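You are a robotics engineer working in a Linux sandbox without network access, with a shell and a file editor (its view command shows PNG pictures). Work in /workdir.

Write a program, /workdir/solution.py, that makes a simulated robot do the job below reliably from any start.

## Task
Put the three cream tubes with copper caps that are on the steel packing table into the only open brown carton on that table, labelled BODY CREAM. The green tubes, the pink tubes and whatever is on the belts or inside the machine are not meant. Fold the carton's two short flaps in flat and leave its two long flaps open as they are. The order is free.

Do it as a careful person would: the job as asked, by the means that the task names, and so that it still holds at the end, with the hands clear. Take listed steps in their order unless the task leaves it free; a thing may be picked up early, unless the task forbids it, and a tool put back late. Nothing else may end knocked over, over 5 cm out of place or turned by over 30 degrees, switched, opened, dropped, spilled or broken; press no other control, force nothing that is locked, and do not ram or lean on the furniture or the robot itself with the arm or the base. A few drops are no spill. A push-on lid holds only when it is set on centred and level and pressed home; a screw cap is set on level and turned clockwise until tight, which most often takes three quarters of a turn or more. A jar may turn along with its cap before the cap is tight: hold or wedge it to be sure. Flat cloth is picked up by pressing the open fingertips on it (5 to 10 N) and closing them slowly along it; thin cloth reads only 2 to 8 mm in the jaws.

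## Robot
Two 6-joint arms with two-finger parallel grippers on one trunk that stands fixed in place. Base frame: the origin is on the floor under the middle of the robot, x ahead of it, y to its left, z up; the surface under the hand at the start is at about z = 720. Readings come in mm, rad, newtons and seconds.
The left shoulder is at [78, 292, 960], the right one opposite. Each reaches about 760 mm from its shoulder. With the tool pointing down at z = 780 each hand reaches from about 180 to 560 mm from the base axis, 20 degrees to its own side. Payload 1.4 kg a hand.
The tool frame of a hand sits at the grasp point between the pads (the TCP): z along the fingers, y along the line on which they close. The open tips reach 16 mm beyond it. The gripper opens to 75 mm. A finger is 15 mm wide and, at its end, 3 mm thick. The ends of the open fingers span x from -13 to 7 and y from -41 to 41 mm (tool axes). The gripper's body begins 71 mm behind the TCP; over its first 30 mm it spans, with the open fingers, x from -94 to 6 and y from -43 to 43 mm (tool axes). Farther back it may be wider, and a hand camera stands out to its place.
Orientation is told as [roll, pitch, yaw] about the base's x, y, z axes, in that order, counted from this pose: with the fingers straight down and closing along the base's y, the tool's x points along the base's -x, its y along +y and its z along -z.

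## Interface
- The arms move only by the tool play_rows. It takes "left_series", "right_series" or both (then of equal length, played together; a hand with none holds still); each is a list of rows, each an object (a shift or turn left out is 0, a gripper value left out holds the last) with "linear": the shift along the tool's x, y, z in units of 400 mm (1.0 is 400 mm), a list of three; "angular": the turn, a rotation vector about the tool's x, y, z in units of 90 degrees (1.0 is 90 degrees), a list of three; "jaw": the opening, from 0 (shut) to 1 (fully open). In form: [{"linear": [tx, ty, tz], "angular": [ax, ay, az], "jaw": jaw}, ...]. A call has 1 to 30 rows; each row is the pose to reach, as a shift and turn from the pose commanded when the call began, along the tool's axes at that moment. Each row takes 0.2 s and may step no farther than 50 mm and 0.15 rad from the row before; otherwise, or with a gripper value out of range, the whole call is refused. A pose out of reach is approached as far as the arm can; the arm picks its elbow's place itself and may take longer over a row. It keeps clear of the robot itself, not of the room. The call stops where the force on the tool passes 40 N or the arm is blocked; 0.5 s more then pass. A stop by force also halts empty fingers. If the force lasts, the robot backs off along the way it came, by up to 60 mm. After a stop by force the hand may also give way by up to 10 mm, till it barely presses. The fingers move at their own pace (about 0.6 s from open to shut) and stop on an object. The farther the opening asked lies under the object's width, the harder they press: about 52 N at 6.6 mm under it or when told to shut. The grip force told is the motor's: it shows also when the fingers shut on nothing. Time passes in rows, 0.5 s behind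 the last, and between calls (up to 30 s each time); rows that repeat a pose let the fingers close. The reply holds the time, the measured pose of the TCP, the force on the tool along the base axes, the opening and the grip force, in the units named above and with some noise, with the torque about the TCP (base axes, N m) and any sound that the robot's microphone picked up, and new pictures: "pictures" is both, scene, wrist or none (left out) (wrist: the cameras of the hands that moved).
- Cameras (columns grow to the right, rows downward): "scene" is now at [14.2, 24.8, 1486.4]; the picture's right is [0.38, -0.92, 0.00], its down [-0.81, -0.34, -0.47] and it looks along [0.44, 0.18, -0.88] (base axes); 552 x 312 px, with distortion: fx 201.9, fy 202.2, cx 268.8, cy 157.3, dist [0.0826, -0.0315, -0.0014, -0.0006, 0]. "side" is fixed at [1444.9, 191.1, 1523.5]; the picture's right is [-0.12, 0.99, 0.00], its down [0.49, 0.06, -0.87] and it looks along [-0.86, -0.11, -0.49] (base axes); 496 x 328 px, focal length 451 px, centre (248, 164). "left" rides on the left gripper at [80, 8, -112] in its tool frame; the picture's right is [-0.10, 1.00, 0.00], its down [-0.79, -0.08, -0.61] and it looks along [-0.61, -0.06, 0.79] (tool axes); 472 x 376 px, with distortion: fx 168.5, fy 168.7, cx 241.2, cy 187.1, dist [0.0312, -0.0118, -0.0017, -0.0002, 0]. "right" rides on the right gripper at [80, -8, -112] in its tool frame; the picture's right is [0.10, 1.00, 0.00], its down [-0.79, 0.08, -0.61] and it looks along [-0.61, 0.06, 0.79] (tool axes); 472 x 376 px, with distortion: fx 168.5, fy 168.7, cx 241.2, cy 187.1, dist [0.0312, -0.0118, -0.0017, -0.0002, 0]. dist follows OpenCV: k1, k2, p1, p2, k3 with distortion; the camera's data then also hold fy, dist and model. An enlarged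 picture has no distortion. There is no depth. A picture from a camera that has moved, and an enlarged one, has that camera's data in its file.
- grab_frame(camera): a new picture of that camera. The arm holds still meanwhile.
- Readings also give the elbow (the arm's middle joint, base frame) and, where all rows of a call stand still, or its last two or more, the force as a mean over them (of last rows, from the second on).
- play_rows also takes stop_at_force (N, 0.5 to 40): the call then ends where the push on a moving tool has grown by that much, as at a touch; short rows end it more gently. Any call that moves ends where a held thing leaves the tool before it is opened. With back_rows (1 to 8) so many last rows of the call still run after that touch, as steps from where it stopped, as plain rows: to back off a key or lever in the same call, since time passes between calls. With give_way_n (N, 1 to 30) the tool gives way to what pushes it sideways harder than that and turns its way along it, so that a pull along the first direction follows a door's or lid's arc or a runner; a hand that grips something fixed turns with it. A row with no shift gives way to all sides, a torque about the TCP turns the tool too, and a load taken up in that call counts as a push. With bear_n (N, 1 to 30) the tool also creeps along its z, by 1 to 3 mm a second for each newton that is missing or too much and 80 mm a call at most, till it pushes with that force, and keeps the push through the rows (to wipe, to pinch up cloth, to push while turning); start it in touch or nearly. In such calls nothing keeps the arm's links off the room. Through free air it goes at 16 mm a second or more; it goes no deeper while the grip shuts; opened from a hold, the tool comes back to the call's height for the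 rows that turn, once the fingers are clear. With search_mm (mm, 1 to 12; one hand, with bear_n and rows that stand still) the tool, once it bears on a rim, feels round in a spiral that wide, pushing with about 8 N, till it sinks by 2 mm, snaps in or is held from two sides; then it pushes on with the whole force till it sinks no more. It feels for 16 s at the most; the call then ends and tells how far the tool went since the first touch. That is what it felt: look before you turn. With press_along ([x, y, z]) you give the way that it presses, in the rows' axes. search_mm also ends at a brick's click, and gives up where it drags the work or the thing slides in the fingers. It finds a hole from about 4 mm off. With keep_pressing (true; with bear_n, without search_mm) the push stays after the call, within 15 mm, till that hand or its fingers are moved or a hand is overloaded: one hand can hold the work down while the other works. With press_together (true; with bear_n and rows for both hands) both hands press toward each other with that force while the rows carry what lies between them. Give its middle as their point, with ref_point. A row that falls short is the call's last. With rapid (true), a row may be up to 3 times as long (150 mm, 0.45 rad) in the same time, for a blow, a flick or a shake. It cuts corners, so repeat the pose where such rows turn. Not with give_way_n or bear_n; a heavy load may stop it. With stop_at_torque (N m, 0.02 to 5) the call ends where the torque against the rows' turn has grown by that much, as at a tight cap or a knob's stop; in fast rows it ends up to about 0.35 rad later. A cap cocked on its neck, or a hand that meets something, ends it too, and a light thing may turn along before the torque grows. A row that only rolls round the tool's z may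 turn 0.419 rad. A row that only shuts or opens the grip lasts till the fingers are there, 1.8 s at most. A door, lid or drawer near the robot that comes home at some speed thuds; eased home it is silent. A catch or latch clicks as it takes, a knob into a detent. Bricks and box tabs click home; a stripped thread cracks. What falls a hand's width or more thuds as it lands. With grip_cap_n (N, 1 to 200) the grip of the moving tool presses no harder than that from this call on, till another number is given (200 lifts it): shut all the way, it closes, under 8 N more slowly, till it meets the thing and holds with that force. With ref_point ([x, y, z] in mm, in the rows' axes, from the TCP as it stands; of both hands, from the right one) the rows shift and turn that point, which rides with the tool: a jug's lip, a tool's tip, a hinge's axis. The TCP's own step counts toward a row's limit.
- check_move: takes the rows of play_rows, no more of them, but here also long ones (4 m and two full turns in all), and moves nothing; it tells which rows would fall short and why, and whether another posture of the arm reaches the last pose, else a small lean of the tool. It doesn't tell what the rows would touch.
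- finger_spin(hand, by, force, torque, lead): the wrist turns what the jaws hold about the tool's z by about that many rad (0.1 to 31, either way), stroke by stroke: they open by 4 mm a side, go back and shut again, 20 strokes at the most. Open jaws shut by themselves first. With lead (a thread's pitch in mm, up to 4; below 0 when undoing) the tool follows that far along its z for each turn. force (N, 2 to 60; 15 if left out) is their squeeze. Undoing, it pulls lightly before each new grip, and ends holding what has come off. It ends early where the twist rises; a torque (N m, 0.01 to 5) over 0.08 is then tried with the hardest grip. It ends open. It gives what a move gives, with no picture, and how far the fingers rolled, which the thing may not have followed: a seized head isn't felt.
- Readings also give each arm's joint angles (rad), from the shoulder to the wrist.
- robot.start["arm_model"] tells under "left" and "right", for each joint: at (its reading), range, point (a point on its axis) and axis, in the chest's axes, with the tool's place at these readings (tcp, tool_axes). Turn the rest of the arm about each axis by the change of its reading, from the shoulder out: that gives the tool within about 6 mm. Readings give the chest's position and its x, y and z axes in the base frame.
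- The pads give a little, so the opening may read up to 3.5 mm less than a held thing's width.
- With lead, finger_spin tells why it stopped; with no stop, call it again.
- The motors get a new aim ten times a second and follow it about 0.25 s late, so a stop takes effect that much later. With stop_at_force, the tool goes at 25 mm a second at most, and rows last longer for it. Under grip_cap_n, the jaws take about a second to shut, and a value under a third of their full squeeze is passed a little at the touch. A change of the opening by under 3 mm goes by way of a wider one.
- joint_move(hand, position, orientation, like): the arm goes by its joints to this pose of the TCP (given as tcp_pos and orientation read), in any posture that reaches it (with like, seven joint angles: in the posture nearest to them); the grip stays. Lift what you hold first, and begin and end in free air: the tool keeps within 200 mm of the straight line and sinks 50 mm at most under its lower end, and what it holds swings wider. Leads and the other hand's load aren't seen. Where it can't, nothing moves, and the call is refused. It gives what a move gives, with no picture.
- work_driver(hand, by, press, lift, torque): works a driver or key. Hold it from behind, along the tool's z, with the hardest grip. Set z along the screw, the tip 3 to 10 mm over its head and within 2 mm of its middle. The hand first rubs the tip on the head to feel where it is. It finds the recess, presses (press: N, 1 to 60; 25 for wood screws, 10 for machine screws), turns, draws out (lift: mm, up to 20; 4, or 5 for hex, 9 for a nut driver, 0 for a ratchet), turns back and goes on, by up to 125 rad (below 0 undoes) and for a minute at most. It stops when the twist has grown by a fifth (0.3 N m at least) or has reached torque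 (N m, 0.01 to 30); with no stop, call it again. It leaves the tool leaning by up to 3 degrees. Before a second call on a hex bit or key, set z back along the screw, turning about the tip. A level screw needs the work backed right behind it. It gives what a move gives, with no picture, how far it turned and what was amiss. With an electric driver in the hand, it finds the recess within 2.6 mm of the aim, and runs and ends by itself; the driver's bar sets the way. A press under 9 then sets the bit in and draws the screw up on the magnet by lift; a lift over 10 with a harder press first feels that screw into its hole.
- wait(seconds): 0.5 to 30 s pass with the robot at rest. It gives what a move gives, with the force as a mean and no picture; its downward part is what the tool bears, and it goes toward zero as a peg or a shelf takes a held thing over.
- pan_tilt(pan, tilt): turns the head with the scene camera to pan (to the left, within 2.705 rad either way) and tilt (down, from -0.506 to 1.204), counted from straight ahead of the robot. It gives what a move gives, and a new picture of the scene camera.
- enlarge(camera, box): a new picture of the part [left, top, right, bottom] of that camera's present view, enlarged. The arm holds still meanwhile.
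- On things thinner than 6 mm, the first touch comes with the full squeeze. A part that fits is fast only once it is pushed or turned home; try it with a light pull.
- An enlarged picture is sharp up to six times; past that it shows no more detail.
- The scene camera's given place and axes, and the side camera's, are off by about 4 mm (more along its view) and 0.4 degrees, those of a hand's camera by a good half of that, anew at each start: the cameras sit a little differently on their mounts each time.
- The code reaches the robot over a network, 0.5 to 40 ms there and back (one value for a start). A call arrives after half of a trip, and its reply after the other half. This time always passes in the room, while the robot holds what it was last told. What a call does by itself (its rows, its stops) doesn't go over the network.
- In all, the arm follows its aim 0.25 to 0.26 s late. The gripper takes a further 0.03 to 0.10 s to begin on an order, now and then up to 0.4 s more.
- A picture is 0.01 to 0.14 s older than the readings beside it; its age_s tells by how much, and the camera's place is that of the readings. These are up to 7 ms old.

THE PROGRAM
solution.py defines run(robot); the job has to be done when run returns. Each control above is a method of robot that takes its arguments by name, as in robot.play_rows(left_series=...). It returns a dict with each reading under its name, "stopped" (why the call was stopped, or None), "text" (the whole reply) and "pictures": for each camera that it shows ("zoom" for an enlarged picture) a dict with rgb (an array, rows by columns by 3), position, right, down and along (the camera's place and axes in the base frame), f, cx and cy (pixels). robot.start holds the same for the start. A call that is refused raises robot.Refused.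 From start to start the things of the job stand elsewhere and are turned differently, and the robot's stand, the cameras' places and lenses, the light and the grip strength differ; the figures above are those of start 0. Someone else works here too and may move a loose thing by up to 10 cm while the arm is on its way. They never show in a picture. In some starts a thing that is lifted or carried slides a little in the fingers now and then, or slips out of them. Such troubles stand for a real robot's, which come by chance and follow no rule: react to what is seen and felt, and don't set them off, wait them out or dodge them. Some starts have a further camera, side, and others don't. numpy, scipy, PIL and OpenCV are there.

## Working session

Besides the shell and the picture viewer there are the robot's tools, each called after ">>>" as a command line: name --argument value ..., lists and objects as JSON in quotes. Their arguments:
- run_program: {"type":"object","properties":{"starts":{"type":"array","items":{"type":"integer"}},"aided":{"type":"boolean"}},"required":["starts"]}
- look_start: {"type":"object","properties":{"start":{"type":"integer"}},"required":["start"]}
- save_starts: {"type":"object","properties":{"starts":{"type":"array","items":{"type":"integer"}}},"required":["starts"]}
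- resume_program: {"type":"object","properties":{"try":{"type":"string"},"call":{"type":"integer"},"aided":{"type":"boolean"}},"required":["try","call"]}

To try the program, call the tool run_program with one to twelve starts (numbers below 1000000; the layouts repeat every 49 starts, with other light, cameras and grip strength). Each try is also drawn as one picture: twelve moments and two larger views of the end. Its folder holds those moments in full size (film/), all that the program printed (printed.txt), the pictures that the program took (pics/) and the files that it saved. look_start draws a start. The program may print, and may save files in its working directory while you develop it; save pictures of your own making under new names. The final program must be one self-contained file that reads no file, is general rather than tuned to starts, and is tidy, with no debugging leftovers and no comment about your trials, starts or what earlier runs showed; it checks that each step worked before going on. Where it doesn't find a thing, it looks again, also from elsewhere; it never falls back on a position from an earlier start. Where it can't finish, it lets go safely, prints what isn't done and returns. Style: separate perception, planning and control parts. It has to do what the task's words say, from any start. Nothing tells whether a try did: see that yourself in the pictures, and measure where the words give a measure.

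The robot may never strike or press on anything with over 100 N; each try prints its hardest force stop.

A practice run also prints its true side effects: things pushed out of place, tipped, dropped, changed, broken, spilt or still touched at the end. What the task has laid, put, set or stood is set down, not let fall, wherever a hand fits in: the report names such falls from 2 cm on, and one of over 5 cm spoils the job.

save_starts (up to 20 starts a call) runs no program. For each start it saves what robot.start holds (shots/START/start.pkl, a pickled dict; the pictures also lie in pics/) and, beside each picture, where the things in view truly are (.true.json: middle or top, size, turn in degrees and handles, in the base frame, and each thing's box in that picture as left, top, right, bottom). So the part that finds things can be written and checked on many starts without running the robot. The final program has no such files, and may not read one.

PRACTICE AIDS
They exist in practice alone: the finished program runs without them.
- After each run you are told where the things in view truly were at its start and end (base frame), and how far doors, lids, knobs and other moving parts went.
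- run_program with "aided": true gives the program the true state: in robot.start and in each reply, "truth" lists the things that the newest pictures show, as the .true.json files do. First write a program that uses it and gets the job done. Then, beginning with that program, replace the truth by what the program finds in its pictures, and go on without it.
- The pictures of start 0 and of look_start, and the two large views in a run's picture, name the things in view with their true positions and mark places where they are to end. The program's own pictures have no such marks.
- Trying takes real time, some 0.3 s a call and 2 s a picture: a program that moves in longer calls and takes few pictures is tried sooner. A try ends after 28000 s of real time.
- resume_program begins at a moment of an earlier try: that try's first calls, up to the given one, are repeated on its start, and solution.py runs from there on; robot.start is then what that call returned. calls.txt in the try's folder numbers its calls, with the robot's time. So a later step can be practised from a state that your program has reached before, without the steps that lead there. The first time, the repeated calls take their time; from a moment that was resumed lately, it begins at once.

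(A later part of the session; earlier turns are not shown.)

```bash
cd /workdir; ls; wc -l src/*; cat src/00_head.py src/10_geometry.py
```

```text
__pycache__
build.py
core.py
dev_aided.py
lib0.py
mont.py
pics
runs
shots
solution.py
src
start0
t1.py
t2.py
t3.py
t4.py
t5.py
util.py
v
    8 src/00_head.py
  217 src/10_geometry.py
  323 src/30_planning.py
   84 src/40_control.py
  632 total
"""Packs the three cream tubes into the open carton and folds its two short flaps in flat."""

from dataclasses import dataclass

import cv2
import numpy as np
from scipy.spatial.transform import Rotation

# ======================================================================================
# Geometry: poses, shapes and a small optimiser (mm and rad, base frame)
# ======================================================================================

UP = np.array([0.0, 0.0, 1.0])
TOOL_DOWN = np.diag([-1.0, 1.0, -1.0])
LEVER = 100.0  # a turn counts as the way that it moves a point this far from its axis
TABLE_Z = 720.0


def unit(v):
    return v / np.maximum(np.linalg.norm(v, axis=-1, keepdims=True), 1e-9)


def dot(a, b):
    return np.sum(a * b, axis=-1)


def wrap(angle):
    return (angle + np.pi) % (2 * np.pi) - np.pi


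def excess(value):
    return np.maximum(value, 0.0)


def vector(x, y, z):
    return np.stack(np.broadcast_arrays(x, y, z), axis=-1).astype(float)


def rotation(turn):
    turn = np.array(turn, float)
    return Rotation.from_rotvec(turn.reshape(-1, 3)).as_matrix().reshape(turn.shape + (3,))


def turn_of(matrix):
    return Rotation.from_matrix(matrix.reshape(-1, 3, 3)).as_rotvec().reshape(matrix.shape[:-1])


def about(axis, angle):
    return rotation(np.multiply.outer(angle, np.eye(3)["xyz".index(axis)]))


def flat(*parts):
    """Joins residuals that share their first axis."""
    return np.concatenate([np.reshape(part, (len(part), -1)) for part in parts], axis=1)


class Pose:
    """One rigid pose or an array of them."""

    def __init__(self, p, R):
        p, R = np.asarray(p, float), np.asarray(R, float)
        shape = np.broadcast_shapes(p.shape[:-1], R.shape[:-2])
        self.p, self.R = np.broadcast_to(p, shape + (3,)), np.broadcast_to(R, shape + (3, 3))

    def __getitem__(self, index):
        return Pose(self.p[index], self.R[index])

    def __len__(self):
        return len(self.p)

    def __matmul__(self, other):
        return Pose(self.p + dot(self.R, other.p[..., None, :]), self.R @ other.R)

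    def inverse(self):
        back = np.swapaxes(self.R, -1, -2)
        return Pose(-dot(back, self.p[..., None, :]), back)

    def outward(self, points):
        return points @ np.swapaxes(self.R, -1, -2) + self.p[..., None, :]

    def inward(self, points):
        return (points - self.p[..., None, :]) @ self.R

    def shifted(self, shift):
        return Pose(self.p + shift, self.R)

    def moved(self, step):
        """Shifted by step[:3] and turned about its own origin by step[3:] / LEVER."""
        return Pose(self.p + step[..., :3], rotation(step[..., 3:] / LEVER) @ self.R)

    def step_to(self, other):
        turn = turn_of(other.R @ np.swapaxes(self.R, -1, -2))
        return np.concatenate([other.p - self.p, LEVER * turn], axis=-1)

    def toward(self, other, share):
        return self.moved(np.asarray(share)[..., None] * self.step_to(other))

    def heading(self):
        return np.arctan2(self.R[..., 1, 0], self.R[..., 0, 0])

    @staticmethod
    def stack(poses, axis=0):
        shape = np.broadcast_shapes(*(pose.p.shape[:-1] for pose in poses))
        return Pose(np.stack([np.broadcast_to(pose.p, shape + (3,)) for pose in poses], axis),
                    np.stack([np.broadcast_to(pose.R, shape + (3, 3)) for pose in poses], axis))


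def minimise(residuals, x, iterations=40):
    """Damped least squares; residuals maps a batch of parameter rows to rows of residuals."""
    x = np.array(x, float)
    eye, probe, damping = np.eye(len(x)), 0.02, 0.1
    for _ in range(iterations):
        r = residuals(np.vstack([x, x + probe * eye]))
        cost, slope = r[0] @ r[0], (r[1:] - r[0]) / probe
        normal, gradient = slope @ slope.T, slope @ r[0]
        dampings = damping * np.array([0.02, 0.2, 1.0, 6.0, 50.0, 600.0])
        trials = np.array([x - np.linalg.solve(normal + d * eye, gradient) for d in dampings])
        costs = np.sum(residuals(trials) ** 2, axis=1)
        best = np.argmin(costs)
        if costs[best] >= cost:
            break
        x, damping, gain, cost = trials[best], max(dampings[best], 1e-4), cost - costs[best], costs[best]
        if gain < 3e-4 * cost:
            break
    return x, cost


class Tube:
    """The tube's shape. Its x axis runs from the crimp to the cap, y along the crimp."""

    HALF_LENGTH, SHOULDER, CAP_RADIUS, RADIUS, HALF_CRIMP = 84.0, 61.0, 17.0, 18.5, 28.0
    REST_HEIGHT, REST_PITCH = 10.8, np.radians(7.2)

    @classmethod
    def section(cls, x):
        """Half width and half thickness at x."""
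        knots = [-cls.HALF_LENGTH, cls.SHOULDER - 1, cls.SHOULDER + 1]
        return (np.interp(x, knots, [cls.HALF_CRIMP, cls.RADIUS, cls.CAP_RADIUS]),
                np.interp(x, knots, [1.0, cls.RADIUS, cls.CAP_RADIUS]))

    @classmethod
    def surface(cls, rings=7, around=8):
        x = np.linspace(-cls.HALF_LENGTH, cls.HALF_LENGTH, rings)[:, None]
        angle = np.arange(around) * 2 * np.pi / around
        wide, thick = cls.section(x)
        return vector(x, wide * np.cos(angle), thick * np.sin(angle)).reshape(-1, 3)

    @classmethod
    def lying(cls, x, y, heading, support=TABLE_Z):
        return Pose(vector(x, y, support + cls.REST_HEIGHT), about("z", heading) @ about("y", -cls.REST_PITCH))

    @classmethod
    def distance(cls, pose, points):
        local = pose.inward(points)
        wide, thick = cls.section(local[..., 0])
        across = np.hypot(excess(np.abs(local[..., 1]) - wide + thick), local[..., 2]) - thick
        return np.maximum(across, np.abs(local[..., 0]) - cls.HALF_LENGTH)


class Carton:
    """The open carton. Sides 0 and 1 bear the short flaps, 2 and 3 the long ones.

    A flap's angle is 0 when it stands upright and 90 degrees when it lies folded in flat."""

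    OUTWARD = np.array([[1.0, 0, 0], [-1, 0, 0], [0, 1, 0], [0, -1, 0]])
    HINGE_OUT = np.array([93.0, 93, 69, 69])
    HINGE_UP = np.array([111.0, 111, 115, 115])
    HALF_FLAP = np.array([66.0, 66, 94, 94])
    FLAP, BOARD, HEIGHT = 67.0, 4.0, 113.0
    HALF_INSIDE = np.array([91.0, 67.0])
    FLOOR_Z, RIM_Z = TABLE_Z + BOARD, TABLE_Z + HEIGHT
    OPEN = np.radians(-35.0)

    def __init__(self, x, y, heading, flaps=(OPEN,) * 4):
        self.x, self.y, self.heading, self.flaps = x, y, heading, np.array(flaps, float)
        self.pose = Pose(vector(x, y, TABLE_Z), about("z", heading))

    def with_flap(self, side, angle):
        return Carton(self.x, self.y, self.heading, np.where(np.arange(4) == side, angle, self.flaps))

    def flap_frame(self, side, angle):
        """At the hinge's middle: x out of the outer face, y along the hinge, z toward the free edge."""
        out = self.OUTWARD[side]
        upright = np.column_stack([out, np.cross(UP, out), UP])
        hinge = self.HINGE_OUT[side] * out + self.HINGE_UP[side] * UP
        return self.pose @ Pose(hinge, upright @ about("y", -np.asarray(angle)))

    def side_distance(self, side, points, angle=None):
        """Distance to a wall and its flap, the room under the flap counted as solid."""
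        angle = self.flaps[side] if angle is None else angle
        local, out, half = self.pose.inward(points), self.OUTWARD[side], self.BOARD / 2
        r, z = local @ out - self.HINGE_OUT[side], local[..., 2] - self.HINGE_UP[side]
        tip_r, tip_z = -self.FLAP * np.sin(angle), self.FLAP * np.cos(angle)
        beside = np.maximum(min(tip_r, 0) - r, r - max(tip_r, 0)) - half
        above = np.maximum(z - max(tip_z, 0), np.sign(angle) * (r * np.cos(angle) + z * np.sin(angle))) - half
        beyond = np.abs(local @ np.cross(UP, out)) - self.HALF_FLAP[side]
        return np.maximum(np.maximum(beside, above), beyond)

    def holds(self, points, margin=0.0):
        return np.all(np.abs(self.pose.inward(points)[..., :2]) < self.HALF_INSIDE + margin, axis=-1)


class Hand:
    """The outline of gripper and camera, in the tool frame."""

    FULL_OPENING = 75.0
    TIP = np.array([2.0, 0.0, 16.0])
    FINGER_EDGE = np.array([(8, 16), (-4, 16), (-17, 2), (-30, -12), (-50, -33), (-70, -46), (-94, -52), (-94, -70),
                            (-44, -62), (8, -70), (8, -55), (8, -33), (8, -12), (8, 2)], float)

    @classmethod
    def fingers(cls, opening):
        x, z = cls.FINGER_EDGE.T
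        outer = opening / 2 + np.interp(z, [-55, -12, 16], [26, 7, 3])
        return np.vstack([vector(x, outer, z), vector(x, -outer, z)])

    @classmethod
    def outline(cls, opening):
        ring = np.arange(8) * np.pi / 4
        body = [(x, y, z) for x in (-94, -44, 6) for y in (-43, 43) for z in (-71, -87)]
        body += [(-94, y, -107) for y in (-15, 15)]
        camera = [(x, y, z) for x, z in ((72, -121), (88, -137), (104, -121), (90, -105)) for y in (-20, 20)]
        camera += [(x, 0, -116) for x in range(0, 72, 14)]
        motor = [vector(-44 + 29 * np.cos(ring), 29 * np.sin(ring), z) for z in (-115, -145)]
        return np.vstack([cls.fingers(opening), body, camera] + motor)
```

```bash
cd /workdir; cat src/30_planning.py
```

```text
# ======================================================================================
# Planning: reach, clearance and the paths for picking, placing and folding
# ======================================================================================

class Kinematics:
    """Closed-form kinematics of one arm: a yaw, three parallel pitch joints and a two-axis wrist."""

    STRETCH_MARGIN, JOINT_MARGIN = 10.0, 0.07

    def __init__(self, model, chest):
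        used = [i for i, (low, high) in enumerate(model["range"]) if high > low]
        point, axis = np.array(model["point"])[used] + chest, unit(np.array(model["axis"])[used])
        self.low, self.high = np.array(model["range"])[used].T
        tool = Pose(np.array(model["tcp"]) + chest, np.array(model["tool_axes"]).T)
        wrist = point[5] + axis[5] * dot(point[4] - point[5], axis[5])
        self.wrist = tool.inward(wrist[None])[0]
        self.base = vector(point[0, 0], point[0, 1], point[1, 2])
        out = unit((wrist - self.base) * [1, 1, 0])
        side = np.cross(UP, out)
        chain = np.vstack([point[1:4], wrist]) - self.base
        self.shoulder = chain[0] @ out
        self.upper, self.fore, self.link = np.hypot(np.diff(chain @ out), np.diff(chain[:, 2]))
        knuckle = np.cross(tool.R[:, 2], side)
        self.sign = np.sign(dot(axis, np.array([UP, -side, -side, -side, knuckle, tool.R[:, 2]])))
        self.zero = np.array(model["at"])[used] - self.sign * self._solve(tool)[0]

    def _solve(self, tool):
        wrist = tool.p + tool.R @ self.wrist - self.base
        azimuth = np.arctan2(wrist[..., 1], wrist[..., 0])
        out = vector(np.cos(azimuth), np.sin(azimuth), 0)
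        side, along = np.cross(UP, out), tool.R[..., 2]
        link = np.arctan2(dot(along, out), -along[..., 2]) - np.pi / 2
        r = dot(wrist, out) - self.shoulder - self.link * np.cos(link)
        z = wrist[..., 2] - self.link * np.sin(link)
        span = np.hypot(r, z)
        bend = np.arccos(np.clip((span ** 2 - self.upper ** 2 - self.fore ** 2) / (2 * self.upper * self.fore), -1, 1))
        upper = np.arctan2(z, r) + np.arctan2(self.fore * np.sin(bend), self.upper + self.fore * np.cos(bend))
        knuckle = unit(np.cross(along, side))
        roll = np.arctan2(dot(tool.R[..., 1], knuckle), -dot(tool.R[..., 0], knuckle))
        swing = np.arcsin(np.clip(dot(along, side), -1, 1))
        return np.stack([azimuth, upper, -bend, link - upper + bend, swing, roll], axis=-1), span, knuckle

    def joints(self, tool):
        middle = (self.low + self.high) / 2
        return middle + wrap(self.zero + self.sign * self._solve(tool)[0] - middle)

    def tool(self, joints):
        azimuth, upper, bend, link, swing, roll = np.moveaxis((joints - self.zero) * self.sign, -1, 0)
        pitch = np.cumsum([upper, bend, link], axis=0)
        lengths = np.array([self.upper, self.fore, self.link])
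        r, z = self.shoulder + np.tensordot(lengths, np.cos(pitch), 1), np.tensordot(lengths, np.sin(pitch), 1)
        R = about("z", azimuth) @ about("y", -pitch[2] - np.pi / 2) @ about("x", swing) @ TOOL_DOWN @ about("z", roll)
        return Pose(self.base + vector(r * np.cos(azimuth), r * np.sin(azimuth), z) - R @ self.wrist, R)

    def shortfall(self, tool, margin=1.0):
        """By how much (mm) each pose overstretches the arm or passes a joint's end."""
        joints, room = self.joints(tool), margin * self.JOINT_MARGIN
        stretch = self._solve(tool)[1] - (self.upper + self.fore - margin * self.STRETCH_MARGIN)
        ends = 2 * LEVER * np.maximum(self.low + room - joints, joints - self.high + room)
        return excess(np.concatenate([stretch[..., None], ends], axis=-1))

    def knuckle_points(self, tool):
        """The motor that stands out from the wrist, away from the shoulder."""
        knuckle, along = self._solve(tool)[2], tool.R[..., 2]
        end, across = tool.p + tool.R @ self.wrist + 75 * knuckle, np.cross(knuckle, along)
        return np.stack([end + 30 * along, end + 21 * (along + across), end + 21 * (along - across)], axis=-2)


@dataclass
class Scene:
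    """What is known of the table: the carton, the tubes that are still out and those inside."""

    carton: Carton
    loose: list
    packed: list


@dataclass
class Grasp:
    """A way to take a tube: where along it, with the camera toward its cap or flipped, and how tilted."""

    flipped: bool
    place: float
    pitch: float
    tilt: float

    PAD = np.array([-3.0, 0.0, 6.0])  # where the tube's axis passes between the fingers
    OPENING, RELEASE = 60.0, 53.0

    def tool(self, tube):
        R = (about("z", tube.heading()) @ about("x", self.tilt) @ about("y", self.pitch)
             @ about("z", np.pi * self.flipped) @ np.diag([1.0, -1.0, -1.0]))
        return Pose(tube.p + np.multiply.outer(self.place, tube.R[:, 0]) - R @ self.PAD, R)


@dataclass
class Transfer:
    """A plan for one tube: the grasp, and the end of the carton that the cap will face."""

    cost: float
    grasp: Grasp
    cap_end: int
    lane: float


@dataclass
class Swing:
    """A plan to push one flap: the hand's orientation at some of its angles, and the place along its edge."""

    cost: float
    side: int
    way: int
    angles: np.ndarray
    orientations: np.ndarray
    offset: float


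class Planner:
    """Plans for one arm. Poses are true ones; bias tells how far they lie from the arm's readings."""

    SAFE_Z = 915.0  # above flaps and everything else that stands on the table
    ENTRY_HEIGHT, HOVER_HEIGHT = 125.0, 195.0
    BACK_OFF = (0.0, 38.0, 95.0)
    TUBE_SURFACE = Tube.surface()

    def __init__(self, kinematics, bias, scene):
        self.kinematics, self.bias, self.scene, self.carton = kinematics, bias, scene, scene.carton

    # ---- terms that all plans share

    def _reach(self, tool):
        return 3 * self.kinematics.shortfall(tool.moved(-self.bias))

    def _hand(self, tool, opening):
        return np.concatenate([tool.outward(Hand.outline(opening)), self.kinematics.knuckle_points(tool)], axis=-2)

    def _crowding(self, points, gap, sides=range(4)):
        sides = sides if self.carton else ()
        return flat(points[..., :0], *(excess(gap - self.carton.side_distance(side, points)) for side in sides))

    def _other_tubes(self, points, gap, tube=None):
        others = [other for other in self.scene.loose if tube is None or np.linalg.norm(other.p - tube.p) > 20]
        return flat(points[..., :0], *(excess(gap - Tube.distance(other, points)) for other in others))

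    def reachable(self, tool):
        return self.kinematics.shortfall(tool.moved(-self.bias), margin=0.2).max() == 0

    # ---- travel

    def route(self, start, goal, opening, hold=None):
        """Poses from start to goal that keep above the things on the table."""
        ends = Pose.stack([start, goal]).moved(-self.bias)
        first, last = self.kinematics.joints(ends)
        share = np.array([0.03, 0.25, 0.5, 0.75, 0.97])[:, None]
        guess = self.kinematics.tool(first + share * (last - first)).moved(self.bias)

        def outline(tool):
            hand = self._hand(tool, opening)
            return hand if hold is None else np.concatenate([hand, (tool @ hold).outward(self.TUBE_SURFACE)], -2)

        guess = guess.shifted(np.outer(excess(self.SAFE_Z - outline(guess)[..., 2].min(-1)), UP))

        def residuals(x):
            keys = guess.moved(x.reshape(len(x), -1, 6))
            chain = Pose.stack([start] + [keys[:, i] for i in range(len(guess))] + [goal], axis=1)
            between = chain[:, :-1].toward(chain[:, 1:], 0.5)
            return flat(self._reach(keys), self._reach(between), 0.05 * x,
                        0.4 * self._crowding(outline(keys), 22), 0.4 * self._crowding(outline(between), 18),
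                        0.5 * excess(self.SAFE_Z - 45 - outline(keys[:, 1:-1])[..., 2].min(-1)))

        keys = guess.moved(minimise(residuals, np.zeros(6 * len(guess)), 15)[0].reshape(-1, 6))
        return [keys[i] for i in range(len(keys))] + [goal]

    # ---- picking

    def _approach_guess(self, tool):
        """The grasp and the two poses before it, from which the camera looks at the tube."""
        back = unit(UP - tool.R[..., 2])
        return Pose.stack([tool.shifted(distance * back) for distance in self.BACK_OFF], axis=tool.p.ndim - 1)

    def _grasp_terms(self, tube, flipped, x):
        tool = Grasp(flipped, x[:, 0], x[:, 1] / LEVER, x[:, 2] / LEVER).tool(tube)
        approach = self._approach_guess(tool)[:, :2]
        hand = self._hand(approach, Grasp.OPENING)
        return tool, flat(self._reach(approach), self._crowding(hand, 14), self._other_tubes(hand, 4, tube),
                          0.5 * excess(TABLE_Z - hand[..., 2]), 0.08 * (x[:, 0] - 30), excess(x[:, 0] - 50),
                          excess(-15 - x[:, 0]), 0.05 * x[:, 1], 0.08 * x[:, 2], excess(np.abs(x[:, 2]) - 50))

    def approach(self, tube, grasp):
        """Tool poses for the far look, the near look and the grasp."""
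        guess = self._approach_guess(grasp.tool(tube))

        def poses(x):
            return guess.moved(np.concatenate([np.zeros((len(x), 6)), x], axis=1).reshape(len(x), 3, 6))

        def residuals(x):
            keys = poses(x)[:, 1:]
            hand = self._hand(keys, Grasp.OPENING)
            lifted = (keys @ (guess[0].inverse() @ tube)).outward(self.TUBE_SURFACE)
            return flat(self._reach(keys), self._crowding(hand, 18), 0.5 * self._crowding(lifted, 12),
                        x * np.repeat([0.6, 0.2, 0.15, 0.1], 3))

        keys = poses(minimise(residuals, np.zeros(12), 15)[0][None])[0]
        return keys[2], keys[1], keys[0]

    # ---- placing

    def _descent_guess(self, cap_end, lane, heights):
        rest = self.carton.pose @ Tube.lying(0.0, lane, np.pi * cap_end, Carton.BOARD)
        return rest.shifted(np.outer(heights, UP))

    def _descent_terms(self, guess, hold, x):
        """Terms for the tube's poses from its place on the carton's floor upward."""
        x = x.reshape(len(x), -1, 6)
        keys = guess.moved(x)
        chain = Pose.stack([keys[:, 0]] + [pose for i in range(1, len(guess)) for pose in (
            keys[:, i - 1].toward(keys[:, i], 1 / 3), keys[:, i - 1].toward(keys[:, i], 2 / 3), keys[:, i])], axis=1)
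        tool = chain @ hold.inverse()
        hand, tube = self._hand(tool, Grasp.RELEASE), chain.outward(self.TUBE_SURFACE)
        gap = np.interp(tube[..., 2], [Carton.RIM_Z, Carton.RIM_Z + 40], [7, 16])
        drop, sideways = x[:, 0, 2], x[:, 0, :3] @ self.carton.pose.R[:, 1]
        return flat(self._reach(tool), 0.8 * self._crowding(hand, 9), 0.6 * self._crowding(tube, gap),
                    excess(Carton.FLOOR_Z - tube[:, 0, :, 2]), excess(Carton.FLOOR_Z - hand[:, 0, :, 2]),
                    0.25 * drop, 0.6 * excess(drop - 10), 0.5 * x[:, 1:, 2], 0.09 * sideways,
                    0.03 * x[:, :, 3:], 0.04 * np.diff(x, axis=1))

    def transfer(self, tube, flipped, cap_end, lane, seed=None):
        """Chooses the grasp together with the way into the carton that it leaves."""
        guess = self._descent_guess(cap_end, lane, [0.0, self.ENTRY_HEIGHT])

        def residuals(x):
            tool, terms = self._grasp_terms(tube, flipped, x[:, :3])
            hold = Pose.stack([tool.inverse() @ tube], axis=1)
            return flat(terms, self._descent_terms(guess, hold, x[:, 3:]))

        first = [5.0 if flipped else 35.0, 0, 0] if seed is None else [seed.place, LEVER * seed.pitch, LEVER * seed.tilt]
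        x, cost = minimise(residuals, np.r_[first, np.zeros(12)])
        return Transfer(cost, Grasp(flipped, x[0], x[1] / LEVER, x[2] / LEVER), cap_end, lane)

    def descent(self, hold, cap_end, lane):
        """Cost and tool poses for a held tube: above the flaps, just above the rim, and set down."""
        guess = self._descent_guess(cap_end, lane, [0.0, self.ENTRY_HEIGHT, self.HOVER_HEIGHT])
        x, cost = minimise(lambda x: self._descent_terms(guess, hold, x), np.zeros(18), 60)
        tool = guess.moved(x.reshape(3, 6)) @ hold.inverse()
        return cost, tool[2], tool[1], tool[0]

    # ---- flaps

    FINGER_EDGES = np.array([[0, 0.2, -1], [0, -0.2, -1], [-0.95, 0.2, -1], [-0.95, -0.2, -1]])
    FINGERTIP = np.array([[x, y, 16.0] for x in (-4, 8) for y in (-3, 3)])

    def flap_contact(self, side, way, angle, R, offset):
        """The tool pose in which the shut fingers push a flap that stands at this angle.

        way is +1 to fold it in and -1 to open it. The fingertip lies on the flap's face where it can; else
        the finger's flank lies across the free edge. Also returns the angle by which the tip then stands
        off the face, and the direction that leads out of the contact."""
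        frame = self.carton.flap_frame(side, angle)
        face, hinge, edge = way * frame.R[..., 0], frame.R[..., 1], frame.R[..., 2]
        flanks = self.FINGER_EDGES @ np.swapaxes(R, -1, -2)
        stand_off = excess(np.arctan2(-dot(flanks, face[..., None, :]), dot(flanks, edge[..., None, :])).max(-1))
        sine, cosine = np.sin(stand_off)[..., None], np.cos(stand_off)[..., None]
        overlap = 16 + 12 * sine ** 2
        touch = (frame.p + np.asarray(offset)[..., None] * hinge + (Carton.FLAP - overlap * cosine) * edge
                 + (Carton.BOARD / 2 + overlap * sine) * face)
        normal = cosine * face + sine * edge
        corners = (self.FINGERTIP - Hand.TIP) @ np.swapaxes(R, -1, -2)
        middle = touch - dot(corners, normal[..., None, :]).min(-1)[..., None] * normal
        return Pose(middle - R @ Hand.TIP, R), stand_off, normal

    @staticmethod
    def _lead_in(contact, normal):
        """The poses before a first contact: fingers drawn back, then beside the flap."""
        beside = contact.shifted(14 * normal)
        return beside.shifted(-40 * contact.R[..., 2]), beside

    def swing(self, side, target):
        """The cheapest way found to push a flap to the target angle."""
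        now = self.carton.flaps[side]
        way = 1 if target > now else -1
        angles = np.linspace(now, target, int(abs(target - now) / np.radians(25)) + 2)
        frames = self.carton.flap_frame(side, angles)
        others = [other for other in range(4) if other != side]
        to_edge = frames.p[0] + Carton.FLAP * frames.R[0, :, 2] - self.kinematics.base
        azimuth, lean = np.arctan2(to_edge[1], to_edge[0]), np.interp(np.hypot(*to_edge[:2]), [400, 660], [0.1, 0.7])

        def orientations(guess, x):
            return rotation(x[:, 1:].reshape(len(x), -1, 3) / LEVER) @ guess

        def residuals(guess, x):
            tool, stand_off, normal = self.flap_contact(side, way, angles, orientations(guess, x), x[:, :1])
            poses = Pose.stack([*self._lead_in(tool[:, 0], normal[:, 0]), *(tool[:, i] for i in range(len(angles))),
                                tool[:, -1].shifted(30 * normal[:, -1])], axis=1)
            hand = self._hand(poses, 0.0)
            far = np.linalg.norm(hand - poses.p[..., None, :], axis=-1) > 40
            on_flap = np.abs(frames.inward(hand[:, 2:-1]) - [0, 0, Carton.FLAP / 2])
            plate = np.linalg.norm(excess(on_flap - [0, Carton.HALF_FLAP[side], Carton.FLAP / 2]), axis=-1)
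            wall = self.carton.side_distance(side, hand, np.pi)
            turns = x[:, 1:].reshape(len(x), -1, 3)
            return flat(0.6 * self._reach(poses), 0.6 * self._crowding(hand, 18, others), self._other_tubes(hand, 15),
                        0.6 * excess(12 - plate) * far[:, 2:-1], 0.6 * excess(12 - wall), 3 * stand_off,
                        15 * excess(stand_off - np.radians(45)), 0.05 * x[:, 0], excess(np.abs(x[:, 0]) - 38),
                        0.1 * np.diff(turns, axis=1), 0.01 * turns, 5 * tool.R[:, -1, :2, 2])

        best = None
        for roll in (-1.4, 0.0, 1.4):
            guess = about("z", azimuth) @ about("y", -lean) @ about("z", roll) @ TOOL_DOWN
            x, cost = minimise(lambda x: residuals(guess, x), np.zeros(1 + 3 * len(angles)))
            if best is None or cost < best.cost:
                best = Swing(cost, side, way, angles, orientations(guess, x[None])[0], x[0])
        return best

    def swing_contact(self, swing, angle):
        """The tool pose of a planned swing at any flap angle, and the direction out of the contact."""
        index = np.interp(swing.way * angle, swing.way * swing.angles, np.arange(len(swing.angles)))
        low = min(int(index), len(swing.angles) - 2)
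        turn = turn_of(swing.orientations[low + 1] @ swing.orientations[low].T)
        R = rotation((index - low) * turn) @ swing.orientations[low]
        tool, _, normal = self.flap_contact(swing.side, swing.way, angle, R, swing.offset)
        return tool, normal

    def swing_lead_in(self, swing):
        return self._lead_in(*self.swing_contact(swing, self.carton.flaps[swing.side]))
```

```bash
cd /workdir; cat src/40_control.py dev_aided.py build.py util.py mont.py; cat runs/009_start0/printed.txt; ls runs/009_start0 runs/009_start0/pics
```

```text
# ======================================================================================
# Control: the arms
# ======================================================================================

class Setback(Exception):
    """A step did not go as planned; the job looks at the table again and goes on from what it sees."""


class Arm:
    """Moves one arm along true poses, given the bias of its readings that the hand camera has found."""

    FAST, SLOW, TURN_PER_ROW, MAX_ROWS = 32.0, 12.0, 0.12, 30
    GRIP_FORCE, TOUCH_FORCE = 25.0, 10.0

    def __init__(self, robot, side):
        self.robot, self.side, self.reply = robot, side, robot.start
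        self.kinematics = Kinematics(robot.start["arm_model"][side], np.array(robot.start["chest position"]))
        self.bias = np.zeros(6)
        self.command = self.reading()
        outward = 1.0 if side == "left" else -1.0
        self.parking = Pose([200.0, 520.0 * outward, 1020.0], about("z", 0.9 * outward) @ TOOL_DOWN)

    def reading(self):
        angles = self.reply[self.side + "_orientation"]
        return Pose(self.reply[self.side + "_tcp_pos"], Rotation.from_euler("xyz", angles).as_matrix() @ TOOL_DOWN)

    def where(self):
        return self.reading().moved(self.bias)

    def lag(self):
        """How far the command lies ahead of the soft arm."""
        return self.reading().step_to(self.command)

    def opening(self):
        return self.reply[self.side + "_opening"]

    def planner(self, scene):
        return Planner(self.kinematics, self.bias, scene)

    def _play(self, commands, opening=None, **options):
        for first in range(0, len(commands), self.MAX_ROWS):
            batch, rows = commands[first:first + self.MAX_ROWS], []
            for command in batch:
                step = self.command.inverse() @ command
                rows.append({"linear": (step.p / 400).tolist(), "angular": (turn_of(step.R) / (np.pi / 2)).tolist()})
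                if opening is not None:
                    rows[-1]["jaw"] = opening / Hand.FULL_OPENING
            self.reply = self.robot.play_rows(**{self.side + "_series": rows}, **options)
            fell_short = "out of reach" in self.reply["text"]
            self.command = self.reading() if self.reply["stopped"] or fell_short else batch[-1]
            if self.reply["stopped"]:
                raise Setback(f"the {self.side} arm stopped: {self.reply['stopped']}")
            if fell_short and np.linalg.norm(self.command.p - commands[-1].p) > 15:
                raise Setback(f"the {self.side} arm could not reach a pose")

    def move(self, poses, speed=FAST, lag=0.0, opening=None):
        """Goes through the poses in straight lines, the command running ahead by lag."""
        commands = [self.command]
        for pose in poses:
            start, goal = commands[-1], pose.moved(lag - self.bias)
            step = start.step_to(goal)
            rows = max(np.linalg.norm(step[:3]) / speed, np.linalg.norm(step[3:]) / LEVER / self.TURN_PER_ROW)
            commands += [start.toward(goal, share) for share in np.linspace(0, 1, int(rows) + 2)[1:]]
        self._play(commands[1:], opening)

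    def travel(self, scene, goal, opening=None, hold=None):
        width = max(self.opening(), opening or 0.0)
        self.move(self.planner(scene).route(self.where(), goal, width, hold), opening=opening)

    def set_jaws(self, opening, force=GRIP_FORCE):
        self._play([self.command], opening, grip_cap_n=force)

    def parked(self):
        return np.linalg.norm(self.reading().p - self.parking.p) < 25

    def park(self, scene):
        """Goes out of the head camera's view; the closing joint move renews the known command."""
        if self.parked():
            return
        self.travel(scene, self.parking.moved(self.bias))
        angles = Rotation.from_matrix(self.parking.R @ TOOL_DOWN).as_euler("xyz")
        self.reply = self.robot.joint_move(hand=self.side, position=self.parking.p.tolist(), orientation=angles.tolist(),
                                           like=list(self.reply[self.side + "_joint angles"]))
        self.command = self.parking
import pickle,time
LOG=[]; MOVES=[]
def things(r,name): return [t for t in r['truth'] if name in t['name']]
def true_scene(r,old=None):
    c=things(r,'cardboard')
    carton=old.carton if old else None
    if c:
        c=c[0]; carton=Carton(*c['centre'][:2],np.radians(c['yaw']),carton.flaps if carton else (Carton.OPEN,)*4)
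        for f in things(r,'flap'):
            k=np.argmax(Carton.OUTWARD@carton.pose.inward(np.array([f['pivot']]))[0]); carton.flaps[k]=np.radians(f['now'])
    loose=[];packed=[]
    for t in things(r,'body cream'):
        P=np.array(t['centre']); caps=[np.array(k['centre']) for k in things(r,'tube cap') if abs(np.linalg.norm(np.array(k['centre'])-P)-79.5)<2]
        d=unit(caps[0]-P) if caps else np.array([0,-0.99,0.125])
        T=Pose(P+6*d,about('z',np.arctan2(d[1],d[0]))@about('y',-np.arcsin(d[2])))
        (packed if carton.holds(P[None])[0] else loose).append(T)
    return Scene(carton,loose,packed)
_play=Arm._play
def play(self,commands,opening=None,**o):
    before=self.command
    try: _play(self,commands,opening,**o)
    finally:
        MOVES.append((self.side,[(c.p,c.R) for c in [before]+commands],{k:v for k,v in self.reply.items() if k not in('pictures','truth')}))
        extra=[l for l in self.reply['text'].split('\n') if 'heard' in l or 'reach' in l]
        print(f"   {self.side} t={self.reply['clock']} p={self.reading().p} lag={self.lag().round(1)} F={self.reply[self.side+'_wrist_force']} o={self.opening()} {self.reply['stopped'] or ''} {extra or ''}")
Arm._play=play
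def rec(tag,r,arm=None,**kw):
    LOG.append(dict(tag=tag,pic=list(r['pictures'].values())[0],truth=r['truth'],side=arm.side if arm else None,tool=(arm.reading().p,arm.reading().R) if arm else None,opening=arm.opening() if arm else None,**kw))
    return r
def run(robot):
    try: go(robot)
    finally: pickle.dump((LOG,MOVES),open('log.pkl','wb'))
def go(robot):
    arms=[Arm(robot,s) for s in('left','right')]
    scene=Scene(None,[],[])
    for a in arms: a.park(scene)
    rec('head',robot.pan_tilt(pan=0.05,tilt=1.0))
    def survey():
        nonlocal scene
        for a in arms: a.park(scene)
        r=rec('survey',robot.enlarge(camera='scene',box=[130,75,420,238])); scene=true_scene(r,scene)
        c=LOG[0]['pic']; d=scene.carton.pose.p+[0,0,100]-c['position']; u=c['cx']+c['f']*d@c['right']/(d@c['along']); v=c['cy']+c['f']*d@c['down']/(d@c['along'])
        rec('carton',robot.enlarge(camera='scene',box=[int(u-78),int(v-44),int(u+78),int(v+44)]))
        print('SCENE',scene.carton.pose.p,np.degrees(scene.carton.heading),np.degrees(scene.carton.flaps),[t.p.round() for t in scene.loose],[t.p.round() for t in scene.packed])
    def look(tag,arm,**kw):
        r=rec(tag,robot.grab_frame(camera=arm.side),arm,**kw); S=true_scene(r,scene)
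        print('  look',tag,S.carton.pose.p,np.degrees(S.carton.flaps),[(S.carton.pose.inward(t.p[None])[0].round(),np.degrees(np.arcsin(t.R[2,0])).round()) for t in S.loose+S.packed if np.linalg.norm(t.p-arm.where().p)<130]); return S
    def swing(side,target):
        cost,arm,w=min(((w.cost,a,w) for a in arms for w in [a.planner(scene).swing(side,target)]),key=lambda x:x[0])
        print('SWING',side,arm.side,cost)
        P=arm.planner(scene); back,beside=P.swing_lead_in(w)
        arm.set_jaws(0,10); arm.travel(scene,back); look('flap',arm)
        arm.move([beside],Arm.SLOW); look('flap',arm)
        A=np.linspace(w.angles[0],target-w.way*np.radians(6),int(abs(target-w.angles[0])/0.14)+2)
        arm.move([P.swing_contact(w,a)[0] for a in A[:5]],Arm.SLOW); look('flap',arm)
        arm.move([P.swing_contact(w,a)[0] for a in A[5:]],Arm.SLOW); S=look('flap',arm)
        t,n=P.swing_contact(w,target); 
        arm.move([t],Arm.SLOW,lag=arm.lag()); look('flap',arm)
        arm.move([t.shifted(30*n)],Arm.SLOW); S=look('flap',arm); scene.carton=S.carton
    def best(scene,tube,lanes):
        out=[]
        for a in arms:
            if np.linalg.norm((tube.p-a.kinematics.base)[:2])>720: continue
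            for f in(False,True):
                for e in(0,1):
                    for l in lanes: out.append((a.planner(scene).transfer(tube,f,e,l),a))
        return min(out,key=lambda x:x[0].cost)
    lanes=[-35,35]
    for n in range(6):
        survey()
        if not scene.loose: break
        tube=min(scene.loose,key=lambda t:t.p[1]*2+t.p[0]*.1)
        T,arm=best(scene,tube,lanes or [0]); print('PLAN',arm.side,T)
        if T.cost>60:
            opts=[(best(Scene(scene.carton.with_flap(s,np.radians(-80)),scene.loose,[]),tube,lanes or [0])[0].cost,s) for s in(0,1) if scene.carton.flaps[s]>-1.2]
            print('OPTS',opts)
            if opts and min(opts)[0]<0.7*T.cost:
                swing(min(opts)[1],np.radians(-80)); continue
        far,near,grip=arm.planner(scene).approach(tube,T.grasp)
        arm.travel(scene,far,Grasp.OPENING); S=look('far',arm)
        if min(np.linalg.norm(t.p-tube.p) for t in S.loose)>8: print('MOVED'); continue
        arm.move([near],Arm.SLOW); look('near',arm)
        arm.move([grip],Arm.SLOW,lag=arm.lag()); arm.set_jaws(0); hold=arm.where().inverse()@tube; H=(hold.p,hold.R)
        arm.move([near,far],20); look('held',arm,hold=H)
        scene.loose=[t for t in scene.loose if t is not tube]
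        cost,hover,entry,rest=arm.planner(scene).descent(hold,T.cap_end,T.lane); print('DESCENT',cost)
        arm.travel(scene,hover,hold=hold); look('hover',arm,hold=H)
        arm.move([entry],Arm.SLOW); look('entry',arm,hold=H); lag=arm.lag()
        arm.move([entry.toward(rest,0.6)],Arm.SLOW,lag=lag)
        for k in(0.7,0.8,0.9,1.0):
            arm.move([entry.toward(rest,k)],Arm.SLOW,lag=lag)
            if arm.lag()[2]<lag[2]-8: break
        look('rest',arm,hold=H)
        arm.set_jaws(arm.opening()+11); look('released',arm,hold=H)
        arm.move([entry.toward(rest,k-0.1),entry,hover],Arm.SLOW); look('after',arm)
        if T.lane in lanes: lanes.remove(T.lane)
    for side in(0,1):
        swing(side,np.pi/2); survey()
import glob,sys
def source():
    return '\n\n'.join(open(f).read().rstrip('\n')+'\n' for f in sorted(glob.glob('/workdir/src/*.py')))
if __name__=='__main__':
    s=source()
    open('/workdir/core.py','w').write(s)
    if len(sys.argv)>1:
        if sys.argv[1]!='final': s+='\n\n'+open(sys.argv[1]).read()
        open('/workdir/solution.py','w').write(s)
import pickle, json, glob, os, numpy as np, cv2
def load(s):
    return pickle.load(open(f'/workdir/shots/{s}/start.pkl','rb'))
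def truth(s):
    out={}
    L=[]
    for f in glob.glob(f'/workdir/shots/{s}/pics/*.true.json'):
        for t in json.load(open(f))['things']:
            key=(t['name'],tuple(t['centre']))
            if key not in out: out[key]=t
    return list(out.values())
def starts():
    return sorted(int(x) for x in os.listdir('/workdir/shots') if os.path.exists(f'/workdir/shots/{x}/start.pkl'))
def save(name,rgb,scale=1):
    if scale!=1: rgb=cv2.resize(rgb,None,fx=scale,fy=scale,interpolation=cv2.INTER_CUBIC)
    cv2.imwrite(name,rgb[...,::-1])
import sys,cv2,numpy as np,glob
def mont(ims,cols=3,out='v/a.png',scale=1.0):
    h=max(i.shape[0] for i in ims); w=max(i.shape[1] for i in ims)
    rows=(len(ims)+cols-1)//cols
    m=np.zeros((h*rows,w*cols,3),np.uint8)
    for k,i in enumerate(ims): m[k//cols*h:k//cols*h+i.shape[0],k%cols*w:k%cols*w+i.shape[1]]=i
    if scale!=1: m=cv2.resize(m,None,fx=scale,fy=scale,interpolation=cv2.INTER_AREA if scale<1 else cv2.INTER_CUBIC)
    cv2.imwrite(out,m)
if __name__=='__main__':
    d=sys.argv[1]; ims=[]
    for n in sys.argv[3:]:
        for f in sorted(glob.glob(f'{d}/pics/{int(n):03d}_*.png')):
            im=cv2.imread(f); cv2.putText(im,f.split('/')[-1][:-4],(3,12),0,0.45,(0,0,255)); ims.append(im)
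    mont(ims,int(sys.argv[2]))
   left t=3.9 p=[ 199.5  519.1 1019.5] lag=[ 0.5  0.9  0.5 -0.3 -0.  -0.1] F=[-2.2, -6.2, -5.4] o=74.8  
   right t=9.0 p=[ 199.  -518.6 1020.6] lag=[ 1.  -1.4 -0.6  0.7 -0.1 -0.3] F=[0.4, 1.0, -0.7] o=74.8  
SCENE [506.  96. 720.] 175.0 [-35. -35. -35. -35.] [array([430., 348., 731.]), array([ 370., -213.,  731.]), array([ 510., -212.,  731.])] []
PLAN left Transfer(cost=np.float64(134.144377113321), grasp=Grasp(flipped=True, place=np.float64(-7.566434327032815), pitch=np.float64(-0.3359495914124028), tilt=np.float64(0.24381448362521976)), cap_end=1, lane=-35)
OPTS [(np.float64(21.182421256010542), 0), (np.float64(133.63779942898697), 1)]
SWING 0 left 0.02639643580453467
   left t=26.8 p=[ 199.7  519.4 1019.9] lag=[ 0.3  0.6  0.1 -0.3 -0.  -0.1] F=[-2.0, -3.1, -3.0] o=0.0  
   left t=32.6 p=[397.4 105.3 940.9] lag=[ 1.6 -1.5 -0.8  0.2 -0.2 -1.1] F=[-1.1, 1.4, -1.3] o=0.0  
  look flap [506.  96. 720.] [-35. -35. -35. -35.] []
   left t=34.0 p=[399.8 102.4 905.4] lag=[-0.4  1.1 -5.3  0.9  0.5 -0.8] F=[-0.5, 0.6, 2.1] o=0.0  
  look flap [506.  96. 720.] [-35. -35. -35. -35.] []
   left t=35.7 p=[371.6 105.5 872.5] lag=[-1.5  0.6  2.9  0.  -0.7  0.1] F=[3.7, -3.1, -0.2] o=0.0  
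  look flap [506.  96. 720.] [-63. -35. -35. -35.] []
   left t=36.6 p=[365.4 106.9 861.2] lag=[-0.9 -0.4  3.   0.1 -0.7  0.1] F=[3.8, -2.8, -0.5] o=0.0  
  look flap [506.  96. 720.] [-77.3 -35.  -35.  -35. ] []
   left t=37.4 p=[362.6 106.9 858.8] lag=[-0.5 -0.6  2.9 -0.  -1.5  0.2] F=[3.0, -2.1, 0.2] o=0.0  
  look flap [506.  96. 720.] [-80.9 -35.  -35.  -35. ] []
   left t=38.5 p=[365.1 106.9 881.8] lag=[ 3.  -0.7  6.4 -0.5 -1.3 -0.3] F=[-0.7, 0.8, -0.7] o=0.0  
  look flap [506.  96. 720.] [-80.9 -35.  -35.  -35. ] []
   left t=44.6 p=[ 199.8  520.1 1017.8] lag=[ 0.2 -0.1  2.2 -0.  -0.4  0.7] F=[0.7, 0.9, 0.3] o=0.0  
SCENE [506.  96. 720.] 175.0 [-80.9 -35.  -35.  -35. ] [array([430., 348., 731.]), array([ 370., -213.,  731.]), array([ 510., -212.,  731.])] []
PLAN right Transfer(cost=np.float64(20.141986722363317), grasp=Grasp(flipped=False, place=np.float64(50.80390012178382), pitch=np.float64(0.386197851661304), tilt=np.float64(-0.10471737171665502)), cap_end=0, lane=-35)
   right t=54.5 p=[ 377.8 -289.5  838.2] lag=[-2.6  2.9 -3.6  0.7  0.7  0.7] F=[0.0, 0.4, 1.4] o=59.9  
  look far [506.  96. 720.] [-80.9 -35.  -35.  -35. ] []
   right t=56.0 p=[ 374.5 -278.7  782.5] lag=[-2.2  3.  -3.7  1.   1.4 -0. ] F=[0.6, -1.4, 2.1] o=59.9  
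  look near [506.  96. 720.] [-80.9 -35.  -35.  -35. ] [(array([109., 320.,  11.]), np.float64(7.0))]
   right t=57.4 p=[ 371.9 -268.5  741. ] lag=[-3.6  3.1 -3.2  1.1  1.4 -0.3] F=[0.3, -0.4, 2.2] o=59.9  
   right t=58.9 p=[ 371.1 -268.5  740.4] lag=[-2.8  3.1 -2.6  1.   1.4  0.3] F=[2.9, -0.8, 1.2] o=39.1  
   right t=61.0 p=[ 371.4 -285.4  829.4] lag=[0. 0. 0. 0. 0. 0.] F=[-5.3, 1.4, -0.4] o=9.6 stopped in row 6 (right hand): the held thing left the tool; the commanded pose is now the measured one 
Traceback (most recent call last):
  File "solution.py", line 670, in run
    try: go(robot)
         ~~^^^^^^^
  File "solution.py", line 723, in go
    arm.move([near,far],20); look('held',arm,hold=H)
    ~~~~~~~~^^^^^^^^^^^^^^^
  File "solution.py", line 617, in move
    self._play(commands[1:], opening)
    ~~~~~~~~~~^^^^^^^^^^^^^^^^^^^^^^^
  File "solution.py", line 660, in play
    try: _play(self,commands,opening,**o)
         ~~~~~^^^^^^^^^^^^^^^^^^^^^^^^^^^
  File "solution.py", line 605, in _play
    raise Setback(f"the {self.side} arm stopped: {self.reply['stopped']}")
<run_path>.Setback: the right arm stopped: stopped in row 6 (right hand): the held thing left the tool; the commanded pose is now the measured one
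runs/009_start0:
calls.txt
film
film.png
log.pkl
pics
printed.txt
solution.py

runs/009_start0/pics:
000_left.json
000_left.png
000_right.json
000_right.png
000_scene.json
000_scene.png
000_side.json
000_side.png
006_scene.json
006_scene.png
007_zoom.json
007_zoom.png
008_zoom.json
008_zoom.png
013_left.json
013_left.png
015_left.json
015_left.png
017_left.json
017_left.png
019_left.json
019_left.png
021_left.json
021_left.png
024_left.json
024_left.png
028_zoom.json
028_zoom.png
029_zoom.json
029_zoom.png
032_right.json
032_right.png
034_right.json
034_right.png
```

```bash
cd /workdir; python3 mont.py runs/009_start0 2 28 29 32 34; ls runs/009_start0/film
```

```text
00_0s.png
01_9s.png
02_11s.png
03_11s.png
04_27s.png
05_33s.png
06_39s.png
07_45s.png
08_54s.png
09_54s.png
10_61s.png
11_61s.png
```

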